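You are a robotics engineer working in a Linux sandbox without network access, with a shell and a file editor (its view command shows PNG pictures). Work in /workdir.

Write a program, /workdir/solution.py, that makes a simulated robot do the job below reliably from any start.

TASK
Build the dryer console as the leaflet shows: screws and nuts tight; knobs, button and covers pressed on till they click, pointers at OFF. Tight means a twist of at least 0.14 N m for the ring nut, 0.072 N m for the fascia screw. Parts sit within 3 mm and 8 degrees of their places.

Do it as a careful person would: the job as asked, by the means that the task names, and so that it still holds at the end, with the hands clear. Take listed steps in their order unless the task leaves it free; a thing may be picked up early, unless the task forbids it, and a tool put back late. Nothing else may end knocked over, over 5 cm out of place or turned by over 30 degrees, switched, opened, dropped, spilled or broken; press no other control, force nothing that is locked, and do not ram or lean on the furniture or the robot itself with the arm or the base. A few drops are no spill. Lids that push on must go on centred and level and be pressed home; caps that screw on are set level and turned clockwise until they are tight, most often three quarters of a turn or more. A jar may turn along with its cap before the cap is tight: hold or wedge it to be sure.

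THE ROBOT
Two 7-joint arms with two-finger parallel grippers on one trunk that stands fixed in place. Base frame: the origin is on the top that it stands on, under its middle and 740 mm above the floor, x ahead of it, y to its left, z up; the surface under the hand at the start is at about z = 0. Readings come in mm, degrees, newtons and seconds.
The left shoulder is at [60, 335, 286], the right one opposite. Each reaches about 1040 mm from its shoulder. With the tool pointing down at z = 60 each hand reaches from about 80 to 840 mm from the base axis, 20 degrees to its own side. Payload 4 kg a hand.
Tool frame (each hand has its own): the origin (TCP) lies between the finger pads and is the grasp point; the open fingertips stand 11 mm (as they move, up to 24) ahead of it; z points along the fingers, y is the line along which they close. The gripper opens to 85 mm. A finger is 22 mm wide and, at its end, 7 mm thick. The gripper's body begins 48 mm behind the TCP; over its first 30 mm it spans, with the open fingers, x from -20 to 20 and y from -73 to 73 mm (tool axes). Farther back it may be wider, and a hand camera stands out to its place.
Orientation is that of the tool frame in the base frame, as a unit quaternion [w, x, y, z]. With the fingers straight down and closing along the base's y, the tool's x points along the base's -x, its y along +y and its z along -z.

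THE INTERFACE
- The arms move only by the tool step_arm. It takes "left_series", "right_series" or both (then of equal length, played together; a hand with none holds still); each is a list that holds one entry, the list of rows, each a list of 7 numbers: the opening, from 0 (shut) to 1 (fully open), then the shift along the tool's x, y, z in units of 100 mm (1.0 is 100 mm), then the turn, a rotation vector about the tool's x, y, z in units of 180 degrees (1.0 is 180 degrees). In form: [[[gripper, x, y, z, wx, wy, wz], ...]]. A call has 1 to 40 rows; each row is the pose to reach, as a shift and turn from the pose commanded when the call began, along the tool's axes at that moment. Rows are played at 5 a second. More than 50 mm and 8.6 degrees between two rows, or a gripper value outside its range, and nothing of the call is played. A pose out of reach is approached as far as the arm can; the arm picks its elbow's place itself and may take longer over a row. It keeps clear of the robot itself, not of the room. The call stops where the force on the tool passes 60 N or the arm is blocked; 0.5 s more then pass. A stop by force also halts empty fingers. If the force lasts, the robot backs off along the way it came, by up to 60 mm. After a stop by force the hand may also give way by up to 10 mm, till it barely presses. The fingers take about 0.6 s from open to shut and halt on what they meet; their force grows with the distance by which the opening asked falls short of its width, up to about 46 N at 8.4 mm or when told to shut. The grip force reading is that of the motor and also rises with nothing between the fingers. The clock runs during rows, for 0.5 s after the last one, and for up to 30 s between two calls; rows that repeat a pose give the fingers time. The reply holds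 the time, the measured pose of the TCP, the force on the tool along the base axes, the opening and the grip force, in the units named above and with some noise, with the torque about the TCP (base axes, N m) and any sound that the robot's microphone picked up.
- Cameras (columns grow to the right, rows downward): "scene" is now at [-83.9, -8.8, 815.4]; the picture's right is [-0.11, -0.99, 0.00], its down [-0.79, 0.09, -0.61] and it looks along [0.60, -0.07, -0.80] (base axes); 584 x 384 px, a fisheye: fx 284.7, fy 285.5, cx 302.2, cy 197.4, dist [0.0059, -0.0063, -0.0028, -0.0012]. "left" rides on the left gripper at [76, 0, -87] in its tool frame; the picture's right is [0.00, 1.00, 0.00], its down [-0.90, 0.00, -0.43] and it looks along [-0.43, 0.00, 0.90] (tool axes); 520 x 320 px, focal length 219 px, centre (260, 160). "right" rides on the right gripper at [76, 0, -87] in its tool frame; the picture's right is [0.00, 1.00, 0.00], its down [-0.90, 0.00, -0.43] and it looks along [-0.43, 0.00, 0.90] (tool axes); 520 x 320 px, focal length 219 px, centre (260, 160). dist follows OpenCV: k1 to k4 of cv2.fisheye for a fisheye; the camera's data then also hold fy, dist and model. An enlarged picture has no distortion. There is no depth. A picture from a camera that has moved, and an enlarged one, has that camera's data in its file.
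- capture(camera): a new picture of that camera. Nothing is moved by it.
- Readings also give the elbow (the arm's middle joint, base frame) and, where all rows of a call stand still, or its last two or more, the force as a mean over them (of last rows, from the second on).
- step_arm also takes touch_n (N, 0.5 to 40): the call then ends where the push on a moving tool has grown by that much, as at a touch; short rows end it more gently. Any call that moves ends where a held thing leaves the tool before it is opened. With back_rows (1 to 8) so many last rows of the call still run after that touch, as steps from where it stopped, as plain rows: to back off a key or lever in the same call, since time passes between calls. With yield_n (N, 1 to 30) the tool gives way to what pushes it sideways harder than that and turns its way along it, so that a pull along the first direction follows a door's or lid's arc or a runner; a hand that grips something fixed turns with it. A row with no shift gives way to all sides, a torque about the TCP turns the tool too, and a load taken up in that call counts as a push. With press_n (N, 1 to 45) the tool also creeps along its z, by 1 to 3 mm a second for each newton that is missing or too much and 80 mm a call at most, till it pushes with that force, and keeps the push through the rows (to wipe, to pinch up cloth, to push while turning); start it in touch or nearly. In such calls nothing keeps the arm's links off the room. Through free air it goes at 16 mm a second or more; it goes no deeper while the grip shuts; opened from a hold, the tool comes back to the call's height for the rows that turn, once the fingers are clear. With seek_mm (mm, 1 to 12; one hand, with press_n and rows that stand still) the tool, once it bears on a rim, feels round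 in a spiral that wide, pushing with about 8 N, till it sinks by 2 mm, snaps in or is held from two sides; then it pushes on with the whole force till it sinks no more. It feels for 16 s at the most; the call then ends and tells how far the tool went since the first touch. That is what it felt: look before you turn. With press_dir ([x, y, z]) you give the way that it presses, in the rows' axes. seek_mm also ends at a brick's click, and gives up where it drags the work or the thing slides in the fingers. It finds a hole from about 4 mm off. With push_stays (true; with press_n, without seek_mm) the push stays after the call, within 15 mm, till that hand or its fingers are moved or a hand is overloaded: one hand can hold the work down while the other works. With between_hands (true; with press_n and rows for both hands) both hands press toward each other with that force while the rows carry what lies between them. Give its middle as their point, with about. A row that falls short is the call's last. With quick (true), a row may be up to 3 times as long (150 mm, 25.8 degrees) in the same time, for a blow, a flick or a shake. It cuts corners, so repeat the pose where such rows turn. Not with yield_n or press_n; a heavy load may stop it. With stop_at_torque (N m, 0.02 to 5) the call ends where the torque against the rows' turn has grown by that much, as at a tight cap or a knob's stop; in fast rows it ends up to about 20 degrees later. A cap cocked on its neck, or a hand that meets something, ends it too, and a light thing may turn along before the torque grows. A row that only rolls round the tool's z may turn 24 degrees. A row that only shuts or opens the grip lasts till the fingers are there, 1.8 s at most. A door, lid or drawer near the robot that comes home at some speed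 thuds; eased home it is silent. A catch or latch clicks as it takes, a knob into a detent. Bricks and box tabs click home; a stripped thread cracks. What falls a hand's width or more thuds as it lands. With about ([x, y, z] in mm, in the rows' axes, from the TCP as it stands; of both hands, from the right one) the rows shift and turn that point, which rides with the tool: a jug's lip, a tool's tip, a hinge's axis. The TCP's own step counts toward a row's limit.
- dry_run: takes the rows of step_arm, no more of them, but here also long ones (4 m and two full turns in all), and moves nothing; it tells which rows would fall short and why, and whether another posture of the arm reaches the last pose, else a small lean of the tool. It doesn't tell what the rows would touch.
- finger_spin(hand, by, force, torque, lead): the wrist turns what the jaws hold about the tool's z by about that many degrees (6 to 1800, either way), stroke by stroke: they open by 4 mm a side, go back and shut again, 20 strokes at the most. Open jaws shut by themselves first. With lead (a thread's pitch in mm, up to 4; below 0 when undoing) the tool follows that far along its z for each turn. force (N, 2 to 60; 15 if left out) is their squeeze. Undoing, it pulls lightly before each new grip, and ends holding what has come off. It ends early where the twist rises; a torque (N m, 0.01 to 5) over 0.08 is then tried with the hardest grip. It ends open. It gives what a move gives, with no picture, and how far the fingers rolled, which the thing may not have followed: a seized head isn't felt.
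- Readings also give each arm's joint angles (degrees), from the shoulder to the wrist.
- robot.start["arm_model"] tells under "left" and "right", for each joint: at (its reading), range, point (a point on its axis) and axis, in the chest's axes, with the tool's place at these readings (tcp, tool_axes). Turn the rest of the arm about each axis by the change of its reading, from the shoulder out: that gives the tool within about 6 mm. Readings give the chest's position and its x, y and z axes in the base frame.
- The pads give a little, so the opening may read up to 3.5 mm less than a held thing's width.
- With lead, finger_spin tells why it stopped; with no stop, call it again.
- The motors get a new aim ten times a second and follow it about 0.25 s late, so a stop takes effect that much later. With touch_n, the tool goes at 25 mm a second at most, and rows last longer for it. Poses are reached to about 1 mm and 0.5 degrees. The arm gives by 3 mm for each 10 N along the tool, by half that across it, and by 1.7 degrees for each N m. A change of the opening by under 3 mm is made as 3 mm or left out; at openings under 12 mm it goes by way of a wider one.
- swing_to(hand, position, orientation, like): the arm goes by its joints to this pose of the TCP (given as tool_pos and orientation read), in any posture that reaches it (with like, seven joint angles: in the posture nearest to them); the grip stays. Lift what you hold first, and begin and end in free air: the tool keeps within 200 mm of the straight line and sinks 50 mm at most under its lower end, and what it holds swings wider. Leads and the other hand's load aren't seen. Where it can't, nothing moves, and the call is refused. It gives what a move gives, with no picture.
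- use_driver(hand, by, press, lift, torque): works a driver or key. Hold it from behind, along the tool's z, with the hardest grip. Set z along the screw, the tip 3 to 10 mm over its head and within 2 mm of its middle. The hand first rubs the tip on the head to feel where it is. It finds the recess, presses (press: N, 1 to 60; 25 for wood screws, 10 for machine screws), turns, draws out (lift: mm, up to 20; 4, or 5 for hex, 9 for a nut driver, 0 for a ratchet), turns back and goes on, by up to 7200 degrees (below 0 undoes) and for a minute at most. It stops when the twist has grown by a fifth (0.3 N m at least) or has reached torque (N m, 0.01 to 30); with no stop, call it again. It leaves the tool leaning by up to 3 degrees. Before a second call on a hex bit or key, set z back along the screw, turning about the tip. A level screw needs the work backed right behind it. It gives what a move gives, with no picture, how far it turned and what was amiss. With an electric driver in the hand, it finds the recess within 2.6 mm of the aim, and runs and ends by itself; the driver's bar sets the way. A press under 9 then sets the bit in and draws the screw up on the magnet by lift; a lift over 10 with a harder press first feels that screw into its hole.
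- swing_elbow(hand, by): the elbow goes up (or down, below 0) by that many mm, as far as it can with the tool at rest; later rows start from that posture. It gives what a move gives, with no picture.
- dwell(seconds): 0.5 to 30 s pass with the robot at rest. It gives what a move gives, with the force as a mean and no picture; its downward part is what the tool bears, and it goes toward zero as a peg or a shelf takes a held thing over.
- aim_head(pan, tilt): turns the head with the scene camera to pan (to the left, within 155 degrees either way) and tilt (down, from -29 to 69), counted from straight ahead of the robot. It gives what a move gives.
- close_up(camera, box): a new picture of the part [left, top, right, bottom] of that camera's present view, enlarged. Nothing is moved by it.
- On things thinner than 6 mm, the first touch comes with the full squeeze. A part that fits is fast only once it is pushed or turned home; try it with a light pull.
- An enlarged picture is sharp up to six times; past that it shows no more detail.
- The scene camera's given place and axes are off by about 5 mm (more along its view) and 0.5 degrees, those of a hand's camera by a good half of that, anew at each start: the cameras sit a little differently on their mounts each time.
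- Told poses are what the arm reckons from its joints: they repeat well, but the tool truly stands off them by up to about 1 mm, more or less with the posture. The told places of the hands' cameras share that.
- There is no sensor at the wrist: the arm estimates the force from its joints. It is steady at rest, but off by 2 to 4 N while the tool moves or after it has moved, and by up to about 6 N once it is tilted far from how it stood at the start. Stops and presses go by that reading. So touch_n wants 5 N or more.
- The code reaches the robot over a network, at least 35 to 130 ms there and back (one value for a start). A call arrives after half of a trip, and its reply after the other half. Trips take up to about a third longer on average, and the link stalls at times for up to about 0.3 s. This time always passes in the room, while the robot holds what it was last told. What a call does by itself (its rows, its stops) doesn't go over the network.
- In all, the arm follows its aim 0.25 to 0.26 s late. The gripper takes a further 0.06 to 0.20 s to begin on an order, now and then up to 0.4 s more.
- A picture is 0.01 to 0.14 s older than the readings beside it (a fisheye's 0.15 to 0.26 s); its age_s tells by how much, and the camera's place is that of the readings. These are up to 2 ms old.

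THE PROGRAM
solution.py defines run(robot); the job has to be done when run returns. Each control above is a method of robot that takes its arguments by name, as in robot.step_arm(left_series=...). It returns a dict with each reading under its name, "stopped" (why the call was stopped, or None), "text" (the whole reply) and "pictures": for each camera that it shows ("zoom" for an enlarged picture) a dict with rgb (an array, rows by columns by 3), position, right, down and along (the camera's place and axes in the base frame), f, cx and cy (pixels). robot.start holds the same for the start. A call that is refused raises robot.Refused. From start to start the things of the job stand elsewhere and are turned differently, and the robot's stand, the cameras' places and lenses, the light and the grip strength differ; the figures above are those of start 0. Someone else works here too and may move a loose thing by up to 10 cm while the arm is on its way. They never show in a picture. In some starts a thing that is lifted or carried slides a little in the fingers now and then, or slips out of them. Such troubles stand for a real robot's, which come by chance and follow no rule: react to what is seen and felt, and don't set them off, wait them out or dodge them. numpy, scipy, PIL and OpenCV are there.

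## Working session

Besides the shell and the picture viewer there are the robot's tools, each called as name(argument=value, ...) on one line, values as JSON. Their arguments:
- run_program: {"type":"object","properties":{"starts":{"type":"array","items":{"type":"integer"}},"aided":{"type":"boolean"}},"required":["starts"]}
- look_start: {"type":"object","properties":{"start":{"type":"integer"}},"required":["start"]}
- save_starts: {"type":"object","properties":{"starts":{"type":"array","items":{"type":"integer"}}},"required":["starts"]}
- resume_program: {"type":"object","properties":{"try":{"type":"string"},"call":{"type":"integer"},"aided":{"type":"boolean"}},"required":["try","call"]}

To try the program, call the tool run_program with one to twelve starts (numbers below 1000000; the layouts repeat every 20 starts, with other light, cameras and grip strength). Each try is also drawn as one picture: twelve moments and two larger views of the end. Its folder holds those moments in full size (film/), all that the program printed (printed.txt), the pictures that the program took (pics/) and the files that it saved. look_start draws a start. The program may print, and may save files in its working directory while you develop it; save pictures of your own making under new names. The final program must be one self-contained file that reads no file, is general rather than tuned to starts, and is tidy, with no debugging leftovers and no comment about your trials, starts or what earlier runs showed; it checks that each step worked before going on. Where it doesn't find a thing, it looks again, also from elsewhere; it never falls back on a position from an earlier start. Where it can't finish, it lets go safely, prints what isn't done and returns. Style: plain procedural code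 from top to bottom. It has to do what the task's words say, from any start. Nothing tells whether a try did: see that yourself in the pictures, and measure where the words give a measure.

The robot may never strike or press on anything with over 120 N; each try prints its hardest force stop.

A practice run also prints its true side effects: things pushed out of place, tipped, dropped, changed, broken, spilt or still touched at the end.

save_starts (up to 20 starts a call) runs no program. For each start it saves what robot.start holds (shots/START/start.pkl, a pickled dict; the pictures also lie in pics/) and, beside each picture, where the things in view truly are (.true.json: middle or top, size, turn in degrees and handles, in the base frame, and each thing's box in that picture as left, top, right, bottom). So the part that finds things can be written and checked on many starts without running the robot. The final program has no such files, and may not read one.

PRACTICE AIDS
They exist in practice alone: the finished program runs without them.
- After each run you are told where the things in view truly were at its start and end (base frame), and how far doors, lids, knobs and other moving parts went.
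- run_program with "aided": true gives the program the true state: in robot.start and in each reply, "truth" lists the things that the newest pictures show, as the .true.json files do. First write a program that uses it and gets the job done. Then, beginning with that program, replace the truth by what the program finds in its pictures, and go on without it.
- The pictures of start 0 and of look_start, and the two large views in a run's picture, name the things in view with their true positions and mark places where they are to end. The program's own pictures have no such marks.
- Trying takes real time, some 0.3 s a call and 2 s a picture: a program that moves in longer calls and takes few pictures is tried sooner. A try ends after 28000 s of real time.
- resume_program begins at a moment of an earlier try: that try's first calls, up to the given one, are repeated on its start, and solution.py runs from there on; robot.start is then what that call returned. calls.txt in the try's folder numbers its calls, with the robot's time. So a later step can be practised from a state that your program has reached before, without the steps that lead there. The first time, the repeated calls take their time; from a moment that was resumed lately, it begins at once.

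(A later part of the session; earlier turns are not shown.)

```bash
cd /workdir; cat src/e_search.py src/f_world.py
```

```text
# ---------------------------------------------------------------- finding things

# Bounds on red over green, blue over green, and brightness over that of the whole picture.
COLOURS = {"white": (.9, 1.22, .78, 1.08, 1.05, 9), "blue": (0, .97, 1.12, 9, 0, 9), "green": (0, .95, 0, .86, 0, 9),
           "orange": (1.2, 1.9, 0, .78, .7, 9), "red": (1.7, 99, .5, 1.3, 0, 9), "dark": (.85, 1.28, .76, 1.2, 0, .85),
           "grey": (.88, 1.22, .78, 1.12, .65, 9), "cream": (.97, 1.26, .7, .97, .9, 9)}


def coloured(rgb, colour, light=None):
    r, g, b = np.moveaxis(rgb.astype(np.float32) + 1, -1, 0)
    low, high = COLOURS[colour][0::2], COLOURS[colour][1::2]
    values = [r / g, b / g] + ([(r + g + b) / 3 / light] if light else [])
    return np.all([(value > lo) & (value < hi) for value, lo, hi in zip(values, low, high)], axis=0)


def light_of(view):
    return float(np.median(view["rgb"][:int(.6 * len(view["rgb"]))], axis=(0, 1)).mean())


def colour_share(view, shape, pose, light=None):
    dabs = carry(pose, shape["dabs"])
    shown = in_sight(view, dabs)
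    right = coloured(sample(view["rgb"], project(view, dabs)[None]), shape["colour"], light)[0] & shown
    return right.sum() / max(shown.sum() if shape["size"] > 100 else len(dabs), 1)


def on_plane(view, pixels, z):
    rays = np.c_[(np.array(pixels, float) - view["centre"]) / view["f"], np.ones(len(pixels))] @ view["camera"][:3, :3].T
    eye = view["camera"][:3, 3]
    return eye + rays * ((z - eye[2]) / np.minimum(rays[:, 2], -.2))[:, None]


def from_above(view, z, cell):
    """What the view shows of the level z, as a map: its points, colours and edges, and where it is seen."""
    key = z, cell, len(view["covers"])
    if key not in view["fields"]:
        h, w = view["rgb"].shape[:2]
        corners = on_plane(view, [(0, 0), (w, 0), (0, h), (w, h)], z)[:, :2]
        low, high = np.maximum(corners.min(0), WORK_AREA[0]), np.minimum(corners.max(0), WORK_AREA[1])
        x, y = np.meshgrid(*(np.arange(a, max(b, a + 9 * cell), cell) for a, b in zip(low, high)))
        points = np.dstack([x, y, np.full_like(x, z)])
        coarse = points[1::3, 1::3]
        seen = in_sight(view, coarse.reshape(-1, 3), 2).reshape(coarse.shape[:2]).astype(np.uint8)
        seen = cv2.erode(cv2.resize(seen, x.shape[::-1], interpolation=cv2.INTER_NEAREST), np.ones((3, 3)))
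        pixels, density = project(view, points), cell * scale_at(view, shift(*points.mean((0, 1))))
        image = cv2.GaussianBlur(view["image"], (0, 0), .35 * density) if density > 1.5 else view["image"]
        field = spread(edge_field(sample(image, pixels)) * seen[..., None], 1.1)
        view["fields"][key] = points, sample(view["rgb"], pixels), field, seen > 0
    return view["fields"][key]


def stamp(points, values, cell, radius):
    """Points with their values, laid into a square kernel."""
    kernel = np.zeros((2 * radius + 1, 2 * radius + 1), np.float32)
    column, row = (np.round(points[:, :2] / cell).astype(int) + radius).T
    np.add.at(kernel, (row, column), values / len(points))
    return kernel


def anywhere(_):
    return True


def candidates(view, shape, foot, count, where):
    """The level poses at which a shape's edges and colour best fit the view; where tells which places count."""
    cell = shape["cell"]
    points, rgb, field, seen = from_above(view, foot + shape["face"], cell)
    edges = shape["edges"][(abs(shape["edges"][:, 2] - shape["face"]) < 3) & (abs(shape["edges"][:, 5]) < .5)]
    radius = int(shape["size"] / cell) + 3
    paint = (coloured(rgb, shape["colour"], light_of(view)) & seen).astype(np.float32) if shape["colour"] else None
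    if paint is not None and cv2.blur(paint, (7, 7)).max() < .4:
        return []
    best, best_yaw = np.full(points.shape[:2], -1., np.float32), np.zeros(points.shape[:2])
    for yaw in np.arange(0, max(shape["period"], 1), np.degrees(1.6 * cell / shape["size"])) if shape["period"] else [0.]:
        places, normals = carry(turn(z=yaw), edges[:, :3]), -doubled(carry(turn(z=yaw), edges[:, 3:]))
        score = sum(cv2.filter2D(field[..., i], -1, stamp(places, normals[:, i], cell, radius), borderType=cv2.BORDER_CONSTANT)
                    for i in (0, 1))
        if paint is not None:
            dabs = stamp(carry(turn(z=yaw), shape["dabs"]), np.ones(len(shape["dabs"])), cell, radius)
            score *= .2 + .8 * cv2.filter2D(paint, -1, dabs, borderType=cv2.BORDER_CONSTANT)
        best_yaw[score > best] = yaw
        best = np.maximum(best, score)
    return [upright([*points[peak][:2], foot], 90 + wrap(best_yaw[peak] - 90, shape["period"] or 1))
            for peak in peaks(best * where(points), .12, count, min(shape["size"] / 2, 12) / cell)]


def middle_of(name, pose):
    return carry(pose, [0, 0, SHAPES[name]["face"] * .6])


def tab_share(view, name, pose):
    """How much of a switch's brass key tab shows where the pose puts it."""
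    dabs = np.array([(x, TAB_Y[name] + y, 16.3) for x in (-4, 0, 4) for y in (0, 1.5)])
    shown = ~hidden(dabs, carry(inverse(pose), view["camera"][:3, 3]), SHAPES[name]) & in_sight(view, carry(pose, dabs))
    r, g, b = sample(view["rgb"], project(view, carry(pose, dabs))[None])[0].T + 1.
    return float(np.where(shown, (b < .55 * g) & (r > g) & (r < 1.8 * g), .35).mean())


def pointer_angle(view, pose):
    """The angle from a knob's y to the white bar on its top."""
    angles, radii = np.meshgrid(np.radians(np.arange(360.)), np.arange(5, 12.5, .5))
    spots = np.dstack([-radii * np.sin(angles), radii * np.cos(angles), 26 + 0 * radii])
    light = np.median(sample(view["image"], project(view, carry(pose, spots))).sum(2), axis=0)
    near = abs(wrap(np.arange(360.) - light.argmax())) < 25
    weights = np.maximum(light - (light.max() + np.median(light)) / 2, 0) * near
    return np.degrees(np.angle(weights @ np.exp(1j * angles[0])))


def fit_part(view, name, prior, sigma, axes=None):
    """Like fit, with the part's tab or pointer turned to where the picture shows it."""
    pose, quality = fit(view, SHAPES[name], prior, sigma, axes)
    if name in TAB_Y:
        turns = np.arange(0, 360, SHAPES[name]["period"])
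        pose = max((pose @ turn(z=yaw) for yaw in turns), key=lambda turned: tab_share(view, name, turned))
    if name == "control knob":
        pose = pose @ turn(z=pointer_angle(view, pose))
    return pose, quality


def search(view, name, foot, count, where=anywhere):
    """All upright things of a name that the view shows, as (pose, match) and the best first."""
    shape, found = SHAPES[name], []
    for guess in candidates(view, shape, foot, count, where):
        turns = (0, 180) if name in KEYED and shape["size"] > 100 else (0,)
        pose, quality = max((fit_part(view, name, guess @ turn(z=yaw), shape["play"]) for yaw in turns), key=match_of)
        if quality > .45 and (not shape["colour"] or colour_share(view, shape, pose, light_of(view)) > .5):
            found.append((pose, quality))
    return sorted(found, key=match_of, reverse=True)


def search_leaflet(view):
    """The leaflet's stand, found by the left corner of its white foot; the outermost fit comes first."""
    points, rgb, _, seen = from_above(view, 5., 2.5)
    paper = (rgb[..., 2] > 1.35 * np.median(rgb[..., 2][seen])) & seen
    _, labels, stats, _ = cv2.connectedComponentsWithStats(cv2.morphologyEx(paper.astype(np.uint8), cv2.MORPH_OPEN, np.ones((2, 2))))
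    found = []
    for label in 1 + np.argsort(-stats[1:, cv2.CC_STAT_AREA])[:5]:
        spots = points[labels == label]
        corner = spots[(spots @ [1, .6, 0]).argmax()] * [1, 1, 0]
        for yaw in range(70, 111, 10):
            found.append(fit(view, SHAPES["leaflet"], upright(corner, yaw), [4, 4, .5, .3, .1, 4]))
    return sorted((result for result in found if result[1] > .75), key=lambda result: -result[0][:3, 3] @ [1, .6, 0])


def peaks(score, least, count, spacing):
    """Row and column of the highest peaks in a map."""
    found = []
    while len(found) < count and score.max() > least:
        found.append(np.unravel_index(score.argmax(), score.shape))
        cv2.circle(score, (int(found[-1][1]), int(found[-1][0])), int(spacing), -1., -1)
    return found


def specks(view, z, cell, colour=None):
    """The places where something some ten cells wide stands out from what is round it: by its colour, or on bare ground."""
    points, rgb, _, seen = from_above(view, z, cell)
    ground = cv2.medianBlur(rgb, 21)
    bare = seen & (ground[..., 0] > .9 * ground[..., 1]) & (ground.mean(2) > .4 * light_of(view))
    counts = seen & coloured(rgb, colour, light_of(view)) if colour else cv2.erode(bare.astype(np.uint8), np.ones((3, 3)))
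    contrast = np.linalg.norm(np.sqrt(rgb.astype(np.float32)) - np.sqrt(ground.astype(np.float32)), axis=2)
    contrast = cv2.GaussianBlur(contrast * counts, (0, 0), 2.5)
    steps = ring(13, 0, step=3.)[:13, :2].round().astype(int)
    score = contrast - 1.3 * np.max([np.minimum(np.roll(contrast, step, (0, 1)), np.roll(contrast, -step, (0, 1))) for step in steps], 0)
    if colour:
        score *= 3 / (1 + ((points - view["camera"][:3, 3])[..., :2] ** 2).sum(2) / 200 ** 2)
    return [points[peak] for peak in peaks(score, .5, 12, 9)]


def resting(name, attitude):
    """The pose of a part that lies in that attitude on the level 0, with its middle over the origin."""
    return shift(*-middle_of(name, attitude)[:2], -carry(attitude, SHAPES[name]["edges"][:, :3])[:, 2].min()) @ attitude


def evidence(view, shape, pose, blur, offsets):
    """How much more of a shape's outline the picture bears out than chance would, at each of the offsets in pixels."""
    _, pixels, normals = visible_edges(view, shape, pose)
    if len(pixels) < 15:
        return np.zeros(len(offsets))
    scale = scale_at(view, pose)
    distinct = np.unique((pixels / (2.5 * scale)).round() @ [1, 1000], return_index=True)[1]
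    field = sample(field_of(view, float(max(1., np.round(blur * scale)))), pixels[distinct] + offsets[:, None])
    return (np.clip((field * doubled(normals[distinct])).sum(2), 0, 1) - .3).sum(1)


def fit_leaning(view, name, prior):
    return fit_part(view, name, prior, [2, 2, 3.4, 5, 5, 4], shift(*middle_of(name, prior)))


def fit_tumbled(view, name, point, levels):
    """The pose and match of a part that leans or lies anyhow on one of the levels, about in line with a point."""
    shape, results, period = SHAPES[name], [], int(SHAPES[name]["period"]) or 1
    steps = np.array(list(product(range(-20, 21, 2), range(-20, 21, 2), [0])))
    for level, tilt, spin in product(levels, range(0, 181, 15), range(0, period, 45)):
        rest = raised(resting(name, turn(y=tilt) @ turn(z=spin)), level)
        middle = on_plane(view, project(view, [point]), middle_of(name, rest)[2])[0]
        offsets = project(view, middle + steps) - project(view, middle)
        poses = [upright([*middle[:2], 0], yaw) @ rest for yaw in range(0, 360 if tilt % 180 else min(period, 45), 10)]
        scores = np.array([evidence(view, shape, pose, 1.3, offsets) for pose in poses])
        results.append((shift(*steps[scores.max(0).argmax()]) @ poses[scores.max(1).argmax()], scores.max()))
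    results.sort(key=match_of)
    for count in (16, 6, 2):
        results = [fit_leaning(view, name, pose) for pose, _ in results[-count:]]
        results.sort(key=lambda result: evidence(view, shape, result[0], .5, np.zeros((1, 2))))
    pose, quality = results[-1]
    painted = colour_share(view, shape | dict(dabs=shape["dabs"] * [.8, .8, .7]), pose) > .4
    return pose, float(painted * min(quality, evidence(view, shape, pose, .5, np.zeros((1, 2)))[0] / (shape["size"] + 12)))


def search_fallen_fascia(view):
    """The poses and matches of the fascia, however high and aslant it lies; the best comes first."""
    shape = SHAPES["fascia"]
    results = [(guess @ turn(z=yaw) @ turn(x=roll), 0.) for foot in (5., 50.) for guess in candidates(view, shape, foot, 2, anywhere)
               for yaw, roll in product((0, 180), range(-60, 61, 30))]
    for count, sigma in ((40, [6, 8, 12, 12, 3, 2]), (8, [4, 4, 8, 8, 2, 1]), (4, [2, 2, 3, 4, 1, .5])):
        results = [fit(view, shape, pose, sigma, upright(pose[:3, 3], yaw_of(pose))) for pose, _ in results[:count]]
        results.sort(key=match_of, reverse=True)
    return [result for result in results if result[1] > .48]


def screw_outline(view, pose, z, cell, radius):
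    """A map round a screw's middle of the distance from its outline, as the camera throws that on the level z."""
    mask, middle = np.zeros((2 * radius + 1, 2 * radius + 1), np.uint8), carry(pose, [0, 0, 8])[:2]
    for rings in (((1.6, 0), (2.4, 1.3), (2.4, 10.7)), ((4.45, 10.7), (4.45, 13.7), (3.5, 14.8))):
        points = np.vstack([ring(r, height, step=1.)[:, :3] for r, height in rings])
        spots = (on_plane(view, project(view, carry(pose, points)), z)[:, :2] - middle) / cell + radius
        cv2.fillConvexPoly(mask, cv2.convexHull(np.round(spots * 16).astype(np.int32)), 1, shift=4)
    distance = cv2.distanceTransform(1 - mask, cv2.DIST_L2, 5) - cv2.distanceTransform(mask, cv2.DIST_L2, 5)
    return cv2.GaussianBlur(distance + .5, (0, 0), 1) * cell


def fit_lying_screw(view, point, level, pull):
    """The pose and match of a screw that lies near a point; each mm away from that counts against it by pull."""
    cell, radius, z = .3, 45, level + 3.7
    x, y = np.meshgrid(*(middle + np.arange(-95, 96) * cell for middle in point[:2]))
    points = np.dstack([x, y, np.full_like(x, z)])
    blur = max(.7, .6 * cell * scale_at(view, shift(*point)))
    logs = np.log(sample(cv2.GaussianBlur(view["rgb"].astype(np.float32), (0, 0), blur), project(view, points)) + 12)
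    light, tint = logs.mean(2), cv2.GaussianBlur(logs[..., 0] - logs[..., 2], (0, 0), 1)

    # Steel is speckled, or greyer than the ground.
    ground = np.median(tint[35:-35, 35:-35])
    speckle = np.clip((np.sqrt(abs(cv2.cornerMinEigenVal(light, 5))) - .015) / .04, 0, 1)
    steel = np.clip((ground - tint - .04) / .08, speckle, 1) * (tint > min(-.15, ground - .2)) * (tint < max(.45, ground - .1))
    field, results = spread(edge_field(logs * 40), .8), []
    for yaw in range(0, 360, 6):
        distance = screw_outline(view, upright([*point[:2], level], yaw) @ shift(x=-4) @ LYING_SCREW, z, cell, radius)
        inside, outside, rim = distance < 0, (distance > .8) & (distance < 3.5), abs(distance) < .2
        normals = np.dstack(np.gradient(distance)[::-1])
        normals = doubled(normals / (np.linalg.norm(normals, axis=2, keepdims=True) + 1e-9)) * rim[..., None] / rim.sum()
        score = sum(cv2.matchTemplate(image.astype(np.float32), kernel.astype(np.float32), cv2.TM_CCORR)
                    for image, kernel in ((steel, inside / inside.sum() - outside / outside.sum()), (field, 1.5 * normals)))
        score -= pull * np.hypot(x - point[0], y - point[1])[radius:-radius, radius:-radius]
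        corner = np.unravel_index(score.argmax(), score.shape)
        pose = upright([*points[corner[0] + radius, corner[1] + radius, :2], level], yaw) @ shift(x=-4) @ LYING_SCREW
        results.append((pose, score.max(), *(tuple((np.argwhere(region) + corner).T) for region in (distance < -.6, outside))))

    # Unlike print and the corners of things, a screw lies by itself and has grey glints.
    pose, score, inside, outside = max(results, key=match_of)
    glints = tint[inside][light[inside] >= np.percentile(light[inside], 80)].mean()
    score += .6 * speckle[inside].mean() - steel[outside].mean() - 4 * max(0, glints - ground + (.08 if level > TRAY_Z else -.06))
    return pose, float(.42 * score)
# ---------------------------------------------------------------- what stands where

def things(but=None):
    """Pose and shape of all that has been seen."""
    return [(pose, SHAPES[name]) for name, pose in PLACE.items()] + \
           [(part["pose"], SHAPES[part["name"]]) for part in LOOSE if part is not but and part["match"] > .55]


def update_console():
    """Makes the fitted parts pieces of the housing's shape; the fascia's edges count once its screws hold it."""
    housing = SHAPES["housing"]
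    housing.update(housing_shape())
    WANTED.update(Counter(name for name, _ in STEPS))
    for name, seat in FITTED:
        part, (x, y, z) = SHAPES[name], seat[:3, 3]
        WANTED[name] -= 1
        housing["blocks"] += [np.add(block, [x, x, y, y, z, z]) for block in part["blocks"]]
        housing["drums"] += [np.add(drum, [x, y, 0, z, z]) for drum in part["drums"]]
        housing["edges"] = np.vstack([housing["edges"], part["edges"] + [x, y, z, 0, 0, 0]])
        if name == "fascia":
            housing["edges"] = housing["edges"][(abs(housing["edges"][:, :3]) > [222, 29, FASCIA_Z]).any(1)]
        if name == "fascia screw" and not WANTED[name]:
            housing["edges"] = np.vstack([housing["edges"], SHAPES["fascia"]["edges"] + [0, 0, RIM_Z, 0, 0, 0]])


def lies_on(name, point, hx, hy):
    return name in PLACE and (abs(carry(inverse(PLACE[name]), point)[..., :2]) < [hx, hy]).all(-1)


def on_console(point):
    return lies_on("housing", point, 230, 36)


def level_at(point):
    """The height of the surface under a point."""
    if on_console(point):
        return RIM_Z if WANTED["fascia"] else FASCIA_Z
    return TRAY_Z if any(lies_on(tray, point, *SHAPES[tray]["extent"]) for tray in TRAYS.values()) else 0.


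def clearance(points, obstacles):
    """How far the nearest of the points stays from the obstacles, 20 mm at most."""
    least = 20.
    for pose, shape in obstacles:
        local = carry(inverse(pose @ shape["rest"]), points)
        local = local[np.linalg.norm(local[:, :2], axis=1) < 1.5 * shape["size"] + 20]
        if not len(local):
            continue
        for block in shape["blocks"]:
            least = min(least, np.maximum(block[0::2] - local, local - block[1::2]).max(1).min())
        for x, y, r, _, top in shape["drums"]:
            least = min(least, np.maximum(np.linalg.norm(local[:, :2] - [x, y], axis=1) - r, local[:, 2] - top).min())
    return least


def remember(name, pose, quality):
    """Notes a loose part, unless something that matches better stands in its place."""
    rivals = [part for part in LOOSE if np.linalg.norm(middle_of(part["name"], part["pose"]) - middle_of(name, pose))
              < min(SHAPES[name]["size"], SHAPES[part["name"]]["size"], 25) * .8 + 2]
    if all(part["name"] == name or part["match"] < quality for part in rivals):
        for part in rivals:
            forget(part)
        LOOSE.append(dict(name=name, pose=pose, match=quality))


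def forget(part):
    LOOSE[:] = [other for other in LOOSE if other is not part]


def set_fixture(name, pose):
    """Notes where a large thing stands; what lies on the housing goes along with it."""
    for part in LOOSE if name == "housing" else []:
        if on_console(part["pose"][:3, 3]):
            part["pose"] = pose @ inverse(PLACE[name]) @ part["pose"]
    PLACE[name] = pose


def levelled(pose, z):
    return upright([*pose[:2, 3], z], yaw_of(pose))


def settled(name, pose):
    """A pose made level, and put on what the part stands on if it is about that high."""
    level = level_at(pose[:3, 3])
    level = REST_Z if name == "fascia" and level < RIM_Z else level
    return levelled(pose, level if abs(pose[2, 3] - level) < 3.5 else pose[2, 3])


def note_fixture(view, name):
    """Checks that a large thing is still where it was, or else searches the view for it."""
    if name in PLACE and fit(view, SHAPES[name], PLACE[name], [2, 2, 1, .2, .2, .4])[1] > .45:
        return
    for pose, quality in search_leaflet(view) if name == "leaflet" else search(view, name, 0., 2):
        side = carry(inverse(PLACE["housing"]), pose[:3, 3])[0] if "housing" in PLACE else 0
        if quality > .5 and {TRAYS["left"]: side > 0, TRAYS["right"]: side < 0}.get(name, True):
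            return set_fixture(name, levelled(pose, 0.))


def note_parts(view):
    """Searches the table and the trays in a wide view for the parts that are still wanted."""
    fixtures = [(pose, SHAPES[name]) for name, pose in PLACE.items()]
    if "housing" in PLACE:
        fixtures.append((PLACE["housing"], SHAPES["housing"] | solid([(-230, 230, -36, 36, 0, FASCIA_Z)])))
    view = view | dict(covers=view["covers"] + fixtures)
    for name, count in WANTED.items():
        if count and name != "fascia screw":
            for pose, quality in search(view, name, REST_Z if name == "fascia" else TRAY_Z, count + 2)[::-1]:
                if name != "fascia" and tilt_of(pose) < 2.5:
                    pose = levelled(pose, level_at(pose[:3, 3]))
                if clearance(carry(pose, SHAPES[name]["dabs"]), fixtures) > -2 and not on_console(pose[:3, 3]):
                    remember(name, pose, quality)
    for pose, quality in search(view, "post", TRAY_Z, 6):
        if lies_on("knob tray", pose[:3, 3], *SHAPES["knob tray"]["extent"]):
            remember("post", pose, quality)


def is_fitted(name, pose):
    """Whether what looks like a loose part is one that has been fitted there."""
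    middle = shift(*middle_of(name, pose))
    return any(apart(PLACE["housing"] @ seat, middle) < (18 if other == name else 10) for other, seat in FITTED
               if other == name or (tilt_of(pose) > 45 and other != "fascia"))


def failures(part):
    """How many attempts have failed with such a part at that place."""
    return sum(name == part["name"] and apart(pose, part["pose"]) < 20 for name, pose in FAILED)


def promise(part):
    """How well a part matched, with more for one on the console or a tray and less for each attempt that failed there."""
    level = level_at(part["pose"][:3, 3])
    return part["match"] + (.1 * (level > 0) + .3 * (level > TRAY_Z) if part["match"] > .55 else -.2) - .1 * failures(part)


def all_found(name):
    return sum(part["name"] == name and min(part["match"], promise(part)) > .6 for part in LOOSE) >= WANTED[name]


def note_strays(view, name):
    """Searches the console in a wide view for a part that has been left on it."""
    view = view | dict(covers=view["covers"] + [(PLACE["housing"], SHAPES["housing"])])
    feet = {SEAT_Z[name] + HANDLING[name][key] for key in ("stop", "mouth")} | {FLOOR_Z if WANTED["fascia"] else FASCIA_Z}
    for pose, quality in sorted((found for foot in feet for found in search(view, name, foot, 4, on_console)), key=match_of):
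        if quality > .55 and not is_fitted(name, pose):
            remember(name, pose, quality)


def seek_tumbled(view, name, point, but=None):
    """The pose and match of a part that has come to lie anyhow, about in line with a point."""
    level = level_at(on_plane(view, project(view, [point]), RIM_Z)[0])
    levels = {RIM_Z: (FLOOR_Z + 1, 14., RIM_Z - 3), FASCIA_Z: (TRAY_Z, FASCIA_Z)}.get(level, [level + 1])
    pose, quality = fit_tumbled(apart_from(view, things(but), 3 * scale_at(view, shift(*point))), name, point, levels)
    return pose, quality * (not is_fitted(name, pose))


def note_tumbled(robot, hand, view, name, hints):
    """Looks closely at what has a part's colour in a wide view, and at the hinted points, till it is found however it lies."""
    shape = SHAPES[name]
    others = [thing for thing in things() if thing[1] is not SHAPES["housing"]]
    points = specks(view | dict(covers=view["covers"] + others), 0., min(shape["size"], 35) / 6.5, shape["colour"])
    for point in [*points, *hints]:
        if all_found(name):
            break
        pose, quality = seek_tumbled(snap(robot, hand, point, 150 / max(shape["size"], 30)), name, point)
        if quality > .48:
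            remember(name, pose, quality)


def note_screws(robot, hand, view, thorough):
    """Looks closely at the specks in a wide view, and if need be all over the console, till the screws are found."""
    name = "fascia screw"
    others = [(pose, shape) for pose, shape in things() if shape is not SHAPES[name]]
    view = view | dict(covers=view["covers"] + others)
    points = specks(view, TRAY_Z, 1.)
    if thorough:
        patches = carry(PLACE["housing"], list(product(range(-216, 217, 27), (-17, 17), [FASCIA_Z + 3])))
        points += [point for point in patches[in_sight(view, patches)] if apart(shift(*point), view["camera"]) < 190]
    for point in points:
        if all_found(name):
            break
        close = snap(robot, hand, point, 6.)
        close["covers"] += others
        pose, quality = fit(close, SHAPES["post"], upright(point, 0), [5, 5, .1, .01, .01, .01])
        if quality > .6 and not on_console(point):
            remember("post", pose, quality)
            continue
        pose, quality = fit_lying_screw(close, point, level_at(point), .003)
        if quality > .47 and in_sight(close, carry(pose, [[0, 0, 5], [0, 0, SCREW_HEAD]])).all() and not is_fitted(name, pose):
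            remember(name, pose, quality)
```

```bash
cd /workdir; cat src/g_travel.py src/i_job.py src/z_dev.py src/t_drop.py src/t_stress.py
```

```text
# ---------------------------------------------------------------- getting about and looking round

LEVELS = (115., 200., 310.)     # heights of the TCP for going from place to place
SWING_LEVEL = 150.              # and for laying the hand over
VIEWPOINTS = (("right", 520, -330), ("right", 590, -540), ("left", 340, 100), ("left", 560, 130), ("left", 380, -20),
              ("right", 600, -150), ("left", 620, 270), ("right", 420, -580), ("left", 380, 240), ("right", 560, -680))


def holding(hand):
    return GRIP[hand] == 0 and opening(hand) > 2.5


def at_least(pose, z):
    return raised(pose, max(0., z - pose[2, 3]))


def room_beside_leaflet(hand, poses, width):
    if "leaflet" not in PLACE:
        return 20.
    points = [carry(hand_pose(t[:3], t[3], t[4:]), hand_points(width)) for t in path_through(hand, poses, 20.)]
    return clearance(np.vstack(points), [(PLACE["leaflet"], SHAPES["leaflet"])])


def arrived(hand, goal):
    return np.linalg.norm(tool(hand)[:3, 3] - goal[:3, 3]) < 5 and angle_between(tool(hand), goal) < 3


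def is_near(hand, goal):
    return apart(tool(hand), goal) < 12 and angle_between(tool(hand), goal) < 30


def stand_up(robot, hand, level):
    """Lifts the hand to a level and brings the arm back to its usual posture there."""
    move(robot, hand, at_least(tool(hand), level))
    swing(robot, hand, at_ease(hand, at_least(tool(hand), level)[:3, 3]))


def travel(robot, hand, goal, grip=None):
    """Goes to a pose in free air, over the work and clear of the leaflet and the other hand."""
    other, side = "right" if hand == "left" else "left", -SIDE[hand]
    across = max(side * carry(goal, [[0, 0, 0], [0, 0, -WRIST_TO_TCP]])[:, 1])
    if side * tool(other)[1, 3] - across < 300:
        travel(robot, other, hand_pose((470, side * np.clip(across + 400, 400, 750), 240), 180))
    for attempt in range(3):
        if attempt == 2 or (lies_over(tool(hand)) and not is_near(hand, goal)):
            stand_up(robot, hand, LEVELS[-1] if attempt == 2 else SWING_LEVEL)
        if lies_over(goal) and not is_near(hand, goal):
            travel(robot, hand, at_ease(hand, at_least(goal, SWING_LEVEL)[:3, 3]), grip)
            swing(robot, hand, at_least(goal, SWING_LEVEL))
        poses, width = [goal], GRIP[hand] if grip is None else grip
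        if not is_near(hand, goal):
            routes = ([at_least(tool(hand), level), at_least(goal, level), goal] for level in LEVELS)
            poses = max(routes, key=lambda route: min(room_beside_leaflet(hand, [tool(hand), *route], width), 12))
        move(robot, hand, *poses, grip=grip)
        if arrived(hand, goal):
            return
    raise Mishap(f"the {hand} hand didn't get there")


def overview(robot, hand, x, y):
    travel(robot, hand, hand_pose((x, y, 310 if x < 540 else 250), 180, (0, -10)), None if holding(hand) else 85)
    return panorama(robot, hand)


def survey(robot, hand, x, y, missing=None, thorough=False, hints=()):
    """Looks round from high up and notes all that is seen; a thorough look also finds a missing part that has fallen."""
    view = overview(robot, hand, x, y)
    for name in ["housing", TRAYS[hand]] + ["leaflet"] * bool(hand == "left" and x < 400):
        note_fixture(view, name)
    if not holding(hand):
        note_parts(view)
    if missing == "fascia screw":
        note_screws(robot, hand, view, thorough)
    elif thorough and missing == "fascia":
        for pose, quality in search_fallen_fascia(view)[:1]:
            remember(missing, pose, quality)
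    elif thorough:
        note_strays(view, missing)
        note_tumbled(robot, hand, view, missing, hints)


def viewpoint_for(point):
    """A hand and a place within its reach from which a point is well seen."""
    hand = "left" if point[1] > -60 else "right"
    way = np.array([max(point[0] - 40, 340), point[1]]) - SHOULDER[hand][:2]
    return hand, *(SHOULDER[hand][:2] + way * min(1, 620 / np.linalg.norm(way)))


def find(robot, name, seat):
    """The most promising part for a seat; where there is none to speak of, the hands look round for it."""
    while LOST:
        point = LOST.pop()
        survey(robot, *viewpoint_for(point), missing=name, thorough=True, hints=[point])
    for thorough, viewpoint in product((False, True), VIEWPOINTS):
        if any(part["name"] == name and promise(part) > .4 for part in LOOSE):
            break
        survey(robot, *viewpoint, missing=name, thorough=thorough)
    else:
        FAILED.clear()
    parts = [part for part in LOOSE if part["name"] == name]
    if not parts:
        raise Trouble(f"no {name} is to be seen")
    return max(parts, key=lambda part: promise(part) + .5 * (apart(part["pose"], PLACE["housing"] @ seat) < 15))


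def look(robot, hand, point, field):
    """An enlarged picture that shows at least so many mm round a point."""
    distance = np.linalg.norm(carry(inverse(tool(hand) @ MOUNT[hand]["true"]), point))
    return snap(robot, hand, point, float(np.clip(.6 * distance / field, 1.2, 6)))


def see_housing(view, point):
    """Measures the housing where it is near a point. Returns whether it was seen."""
    prior = levelled(PLACE["housing"], 0.)
    for sigma in ([1.5, 1.5, .7, .2, .1, .3], [5, 5, .7, .2, .1, 1.5]):
        pose, quality = fit(view, SHAPES["housing"], prior, sigma, upright(point, yaw_of(prior)))
        if quality > .45:
            set_fixture("housing", pose)
            return True
    return False


def see_part(robot, hand, part, fitter=fit_part):
    """Takes a close look at a part, and at the console if it is on that, and notes how they stand."""
    name, shape = part["name"], SHAPES[part["name"]]
    middle = middle_of(name, part["pose"])
    view = look(robot, hand, middle, min(shape["size"] + 18 + 12 * on_console(middle), 110))
    covers = view["covers"]
    if on_console(middle):
        view["covers"] = covers + [(part["pose"], shape)]
        see_housing(view, middle)
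    view["covers"] = covers + things(but=part)
    axes = upright(part["pose"][:3, 3], yaw_of(part["pose"]))
    spin = np.degrees(.8 / shape["size"]) if shape["period"] else .01
    if lying(part) and name == "fascia screw":
        results = [fit_lying_screw(view, middle, level_at(middle), .015)]
    elif tilt_of(part["pose"]) > 7 and name != "fascia":
        results = [fit_leaning(view, name, fit_leaning(view, name, part["pose"])[0]) for _ in range(3)]
    else:
        results = [fitter(view, name, part["pose"], [1.5, 1.5, .3, .3, .3, spin], axes)]
        if results[0][1] < .65:
            pose, quality = fitter(view, name, part["pose"], [4, 4, 3, 3, 3, 3 * spin], axes)
            results.append((pose, quality - .05 - .02 * abs(pose[2, 3] - axes[2, 3]) * (results[0][1] > .5)))
    if max(map(match_of, results)) < .5 + .1 * lying(part) and not name.startswith("fascia"):
        pose, quality = seek_tumbled(view, name, middle, part)
        results.append((pose, quality - .08))
    part["pose"], quality = max(results, key=match_of)
    part["match"] = max(quality, .6)
    if quality < (.38 if lying(part) and name == "fascia screw" else .45):
        lose(part, middle)
        raise Mishap("it isn't where it was")


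def see_as_set(robot, hand, part):
    """Like see_part, for a part that is known to have been set down the right way round."""
    see_part(robot, hand, part, lambda view, name, *rest: fit(view, SHAPES[name], *rest))


def lose(part, point):
    forget(part)
    LOST.append(np.r_[point[:2], level_at(point)])


def see_held(view, name, held):
    """The pose of a held part in the tool frame; it may have slid down or swung between the pads."""
    prior, axes = view["tool"] @ held, view["tool"] @ shift(z=tip_length(HANDLING[name]["width"]) - 5)
    kept, slid = (fit(view, SHAPES[name], prior, [across, .15, down, .3, 2, .3], axes) for across, down in ((1.5, .7), (.1, 4)))
    pose, quality = slid if slid[0][2, 3] < prior[2, 3] - 2.5 and slid[1] > kept[1] - .01 else kept
    if quality < .42:
        pose, quality = fit(view, SHAPES[name], prior, [4, .15, 4, .3, 8, .3], axes)
    return inverse(view["tool"]) @ pose if quality > .5 else held


def see_both(robot, hand, name, held, point):
    """Measures a held part and the housing under it. Returns the part's pose in the tool frame, and whether the housing was seen."""
    for margin in (30, 75):
        view = look(robot, hand, point, min(SHAPES[name]["size"], 80) + margin)
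        held = see_held(view, name, held)
        view["covers"].append((view["tool"] @ held, SHAPES[name]))
        if see_housing(view, point):
            return held, True
    return held, False


def see_pushed_back(robot, hand, name, held):
    """The pose in the tool frame of a part that may have been pushed up between the pads."""
    view = look(robot, hand, middle_of(name, tool(hand) @ held), 25)
    view["covers"].append((PLACE["housing"], SHAPES["housing"]))
    pose, quality = fit(view, SHAPES[name], view["tool"] @ held, [.2, .2, 2.5, 1, 1, .01])
    return inverse(view["tool"]) @ pose if quality > .4 else held


def see_fascia_offset(robot, hand, held, seat):
    """How far the fascia's hole under a held screw stands beside the housing's thread."""
    axes = upright((PLACE["housing"] @ seat)[:3, 3], yaw_of(PLACE["housing"]))
    view = look(robot, hand, carry(axes, [0, 0, 15]), 45)
    view["covers"].append((view["tool"] @ held, SHAPES["fascia screw"]))
    home = PLACE["housing"] @ shift(z=RIM_Z)
    pose, quality = max((fit(view, SHAPES["fascia"], home, [by, by, .05, .02, .02, .3], axes) for by in (1.5, 4)), key=match_of)
    return (pose @ inverse(home) @ axes - axes)[:2, 3] * (quality > .45)


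# ---------------------------------------------------------------- the job

FASTENING = {"fascia screw": tighten, "ring nut": tighten, "start button": press, "control knob": press, "end cover": press}


def prepare(robot):
    """Readies both arms and their cameras, and finds the housing, the trays and the leaflet."""
    note(robot.start)
    update_console()
    for hand, point in (("left", (500, 330, 280)), ("right", (520, -330, 310))):
        GRIP[hand] = 85.
        mount_as_told(robot, hand)
        swing(robot, hand, hand_pose(point, 180, (0, -10)))
        calibrate(robot, hand)
    for x, y in ((340, 100), (330, 220), (320, 0)):
        note_fixture(overview(robot, "left", x, y), "leaflet")
        if "leaflet" in PLACE:
            break
    else:
        raise Trouble("the leaflet's stand isn't in its place and may be in the arms' way")
    for count, (hand, x, y) in enumerate(VIEWPOINTS, 1):
        survey(robot, hand, x, y, missing="fascia screw" if hand == "left" else None)
        if count >= 4 and "housing" in PLACE:
            return
    raise Trouble("the housing isn't to be seen")


def back_off(robot):
    """Takes both hands up from the work."""
    for hand in HANDS:
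        if tool(hand)[2, 3] < LEVELS[0]:
            move(robot, hand, raised(tool(hand), LEVELS[0] - tool(hand)[2, 3]))


def install(robot, name, seat):
    """Fits one part, and goes at it again where an attempt goes wrong. Returns how many attempts did."""
    FAILED.clear()
    mishaps = 0
    for _ in range(16):
        part = None
        try:
            part = find(robot, name, seat)
            if not is_on(part, seat):
                bring(robot, part, seat)
            if is_on(part, seat):
                if name in FASTENING:
                    FASTENING[name](robot, part, seat)
                forget(part)
                FITTED.append((name, seat))
                update_console()
                return mishaps
        except (Mishap, robot.Refused) as mishap:
            print(f"{name}: {mishap}; trying again")
            FAILED.extend([(name, part["pose"])] if part else [])
            mishaps += 1
            back_off(robot)
    raise Trouble(f"the {name} can't be fitted")


def check_seats(robot):
    """Looks over the parts that so far only stand in their seats, and puts back any that has been knocked out."""
    for _ in range(len(FITTED)):
        name, seat = FITTED.pop(0)
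        update_console()
        part = dict(name=name, pose=PLACE["housing"] @ seat, match=.6)
        LOOSE.append(part)
        try:
            see_as_set(robot, hand_over(robot, part, 65, 50), part)
        except Mishap as mishap:
            print(f"{name}: {mishap}")
        install(robot, name, seat)


def run(robot):
    try:
        prepare(robot)
        for name, seat in STEPS:
            if install(robot, name, seat) and WANTED["fascia"]:
                check_seats(robot)
        print("The console is built.")
    except (Trouble, Mishap, robot.Refused) as trouble:
        print(f"Stopped: {trouble}. Not fitted: {', '.join(f'{count} {name}' for name, count in WANTED.items() if count)}.")
    back_off(robot)


# ================================================================ development only
import pickle as _pickle, time as _time, sys as _sys, traceback as _tb
np.set_printoptions(precision=2, suppress=True, linewidth=170)
_LOG = open("log.txt", "a")
_R = [None]
def say(*a):
    print(*a, file=_LOG, flush=True)
class Logged:
    def __init__(self, robot):
        self._r, self.start, self.Refused, self.n, self.t0, self.t = robot, robot.start, robot.Refused, 0, _time.time(), 0
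        _R[0] = self
    def __getattr__(self, name):
        def call(**k):
            self.n += 1
            try:
                r = getattr(self._r, name)(**k)
            except self.Refused as e:
                say(self.n, name, "REFUSED", e); raise
            h = k.get("hand") or k.get("camera") or ("left" if "left_series" in k else "right")
            opt = {a: b for a, b in k.items() if not a.endswith("_series") and a not in ("hand", "position", "orientation", "like", "camera")}
            f = _sys._getframe(1); who = []
            while f and len(who) < 2:
                if f.f_code.co_name not in ("play", "move", "call", "set_grip", "<lambda>", "snap", "look", "_w"): who.append(f.f_code.co_name)
                f = f.f_back
            if h + "_tool_pos" in r:
                _pickle.dump((self.n, name, h, k, {a: b for a, b in r.items() if a not in ("pictures", "truth")}), open("moves.pkl", "ab"))
                self.t = r['time']
                extra = [f"{a}:{b}" for a, b in r.items() if not a.startswith(("left_", "right_", "chest", "head pan")) and "joints allow" not in a and a not in ("text", "time", "stopped", "truth", "pictures") and not a.startswith("stopped")]
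                say(self.n, f"t={r['time']} rt={_time.time() - self.t0:.0f}", "<".join(who), name, h[0], len(k[h + "_series"][0]) if h + "_series" in k else "", opt or "", r[h + "_tool_pos"], "F", r[h + "_force"], "w", r[h + "_grip_width"], r[h + "_finger_force"], "j", [round(j) for j in r[h + "_joint angles"]], ("STOP " + r["stopped"][:150]) if r["stopped"] else "", *extra)
            return r
        return call
def keep(name, thing):
    def strip(t):
        if isinstance(t, dict): return {k: strip(v) for k, v in t.items() if k not in ("image", "fields", "drawn", "is_new")}
        if isinstance(t, (list, tuple)): return type(t)(strip(v) for v in t)
        return t
    _pickle.dump(strip(thing), open(name + ".pkl", "wb"))
_NAMES = {id(s): n for n, s in SHAPES.items()}
_fit0, _count = fit, [0]
def fit(view, shape, prior, sigma, axes=None):
    pose, q = _fit0(view, shape, prior, sigma, axes)
    who = _sys._getframe(1).f_code.co_name
    if view["rgb"].shape[1] < 600 and who != "fit_lying_screw":
        _tag(view)
        name = _NAMES.get(id(shape), "?")
        a = prior if axes is None else axes
        say("   fit", view["tag"], name, f"q={q:.2f}", as_vector(pose).round(1), "d", as_vector(inverse(a) @ pose @ inverse(prior) @ a).round(1), "W" * (max(sigma[:3]) > 3))
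        colour = (0, 255, 255) if max(sigma[:3]) > 3 else (255, 0, 0)
        for p in visible_edges(view, shape, pose)[1]:
            cv2.circle(view["drawn"], tuple(int(x) for x in ((p - .5) * 16).round()), 8, colour, -1, cv2.LINE_AA, 4)
        cv2.imwrite(view["tag"] + ".jpg", view["drawn"][..., ::-1])
        view["fits"].append((name, prior, sigma, axes, pose, q, list(view["covers"]), shape if name == "housing" else None))
        keep(view["tag"], view)
    return pose, q
def _tag(view):
    if "tag" not in view:
        _count[0] += 1; view["tag"] = f"v{_count[0]:03d}"; view["drawn"] = view["rgb"].copy(); view["fits"] = []
        cv2.putText(view["drawn"], str(_count[0]), (4, 22), 0, .8, (255, 255, 0), 2)
_fls0 = fit_lying_screw
def fit_lying_screw(view, point, level, doubt):
    pose, q = _fls0(view, point, level, doubt); _tag(view)
    say("   speck", view["tag"], point.round(0), f"q={q:.2f}", as_vector(pose).round(1))
    for p in visible_edges(view, SHAPES["fascia screw"], pose)[1]:
        cv2.circle(view["drawn"], tuple(int(x) for x in ((p - .5) * 16).round()), 8, (255, 0, 0), -1, cv2.LINE_AA, 4)
    cv2.imwrite(view["tag"] + ".jpg", view["drawn"][..., ::-1]); view["point"] = point; view["level"] = level; keep(view["tag"], view)
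    return pose, q
_pan0, _pans = panorama, [0]
def panorama(robot, hand):
    v = _pan0(robot, hand); _pans[0] += 1
    keep(f"p{_pans[0]:02d}", v); cv2.imwrite(f"p{_pans[0]:02d}.jpg", v["rgb"][..., ::-1]); return v
_survey0 = survey
def survey(robot, hand, x, y, **k):
    _survey0(robot, hand, x, y, **k)
    say(f"   SURVEY p{_pans[0]:02d}", {k[:7]: as_vector(p)[[0, 1, 5]].round(0).tolist() for k, p in PLACE.items()}, [(p["name"][:9], *p["pose"][:2, 3].round().astype(int).tolist(), round(p["match"], 2)) for p in LOOSE])
_plan0 = plan
def plan(part, seat):
    t = _time.process_time(); w = _plan0(part, seat)
    if w is None: return say("   plan NONE")
    say("   plan", w["hand"], "w", w["span"], "lean", w["lean"], "hand", hand_terms(w["hand"], part["pose"] @ inverse(w["held"])).round(0), "target", as_vector(w["target"]).round(0), f"{_time.process_time() - t:.1f}s"); return w
_back0 = back_off
def back_off(robot):
    e = _sys.exc_info()[1]
    if e: say("!! MISHAP", e)
    _back0(robot)
_install0 = install
def _state():
    return dict(MOUNT=MOUNT, PLACE=PLACE, LOOSE=LOOSE, WANTED=WANTED, GRIP=GRIP, LOST=LOST, READINGS=READINGS, call=_R[0].n)
def install(robot, name, seat):
    k = [i for i, s in enumerate(STEPS) if s[1] is seat][0]
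    if not __import__("os").path.exists(f"s{k:02d}.pkl"): keep(f"s{k:02d}", _state())
    say(f"== step {k} {name} call {_R[0].n} t={_R[0].t}")
    return _install0(robot, name, seat)
def resume(robot, path, k, last=99, before=None, check=False):
    import glob
    robot = Logged(robot)
    s = _pickle.load(open(glob.glob(f"/workdir/runs/{path}*/s{k:02d}.pkl")[0], "rb"))
    MOUNT.update(s["MOUNT"]); PLACE.update(s["PLACE"]); LOOSE[:] = s["LOOSE"]; GRIP.update(s["GRIP"]); READINGS.update(s["READINGS"]); robot.n = s["call"]
    FITTED[:] = STEPS[:k]; update_console()
    if "left_tool_pos" in robot.start: READINGS.update({a: b for a, b in robot.start.items() if a.startswith(HANDS)})
    try:
        if before: before(robot)
        for name, seat in STEPS[k:last]:
            if (install(robot, name, seat) or check) and WANTED["fascia"]: check_seats(robot); check = False
    except Exception: say(_tb.format_exc()); print(_tb.format_exc()[-300:])
    back_off(robot)
_run0 = run
def run(robot):
    try: _run0(Logged(robot))
    except Exception: say(_tb.format_exc()); raise
_ft0 = fit_tumbled
def fit_tumbled(view, name, point, levels):
    global fit
    f, fit = fit, _fit0
    try: pose, q = _ft0(view, name, point, levels)
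    finally: fit = f
    _tag(view); sh = SHAPES[name]
    say("   tumbled", view["tag"], name, point.round(0), f"q={q:.2f}", middle_of(name, pose).round(0), f"tilt {tilt_of(pose):.0f} col {colour_share(view, sh | dict(dabs=sh['dabs'] * [.8, .8, .7]), pose):.2f}")
    for p in visible_edges(view, sh, pose)[1]:
        cv2.circle(view["drawn"], tuple(int(x) for x in ((p - .5) * 16).round()), 12, (255, 0, 0), -1, cv2.LINE_AA, 4)
    cv2.putText(view["drawn"], f"{name} {q:.2f}", (70, 22), 0, .7, (255, 255, 0), 2)
    cv2.imwrite(view["tag"] + ".jpg", view["drawn"][..., ::-1]); view.update(point=point, levels=levels, name=name, result=(pose, q)); keep(view["tag"], view)
    return pose, q
def drop(robot, hand, goal, rng, lo=.15, hi=1.):
    path = path_through(hand, [tool(hand), at_least(tool(hand), 115), at_least(goal, 115), goal])[:40]
    path = [t for t in path if abs(t[3] - path[0][3]) < 140]
    k = int(rng.uniform(lo, hi) * len(path))
    back = inverse(tool(hand)); path = (path + path[-1:] * 2)[:k + 3]
    try: play(robot, hand, [back @ hand_pose(t[:3], t[3], t[4:]) for t in path], [0.] * k + [min(85., opening(hand) + 4)] * 3)
    except Mishap: pass
    say("DROPPED at", tool(hand)[:3, 3].round(), k)
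_DROPS, _RNG = [], []
_line_up0 = line_up
def line_up(robot, hand, name, held, target, mouth):
    if not _RNG:
        _RNG.append(np.random.default_rng(int(abs(MOUNT["left"]["true"][:3, 3]).sum() * 1000)))
        p = np.array([1, 1, 1, 2, 2, 2, 4, 2, 2, 1, 1, 1, 2, 1.3, 1.3, 1.3, 1.5, 1.5])
        _DROPS.extend(_RNG[0].choice(18, 2, replace=False, p=p / p.sum()).tolist()); print("drops at", sorted(_DROPS))
    if len(FITTED) in _DROPS and STEPS[len(FITTED)][0] == name:
        _DROPS.remove(len(FITTED))
        goal = raised(PLACE["housing"] @ target @ inverse(held), mouth + 24)
        if lies_over(goal): goal = at_ease(hand, at_least(goal, 150)[:3, 3])
        other, side = "right" if hand == "left" else "left", -SIDE[hand]
        across = max(side * carry(goal, [[0, 0, 0], [0, 0, -WRIST_TO_TCP]])[:, 1])
        if side * tool(other)[1, 3] - across < 300:
            travel(robot, other, hand_pose((470, side * np.clip(across + 400, 400, 750), 240), 180))
        if room_beside_leaflet(hand, [tool(hand), at_least(tool(hand), 115), at_least(goal, 115), goal], 40) > 10:
            drop(robot, hand, goal, _RNG[0]); set_grip(robot, hand, 0)
            raise Mishap("FORCED DROP")
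    return _line_up0(robot, hand, name, held, target, mouth)
_survey1 = survey
_n_surveys = [0]
def survey(robot, hand, x, y, **k):
    _n_surveys[0] += 1
    if _n_surveys[0] > 32 or _time.time() - _R[0].t0 > 6500: raise Trouble("DEV TIMEOUT")
    _survey1(robot, hand, x, y, **k)
```

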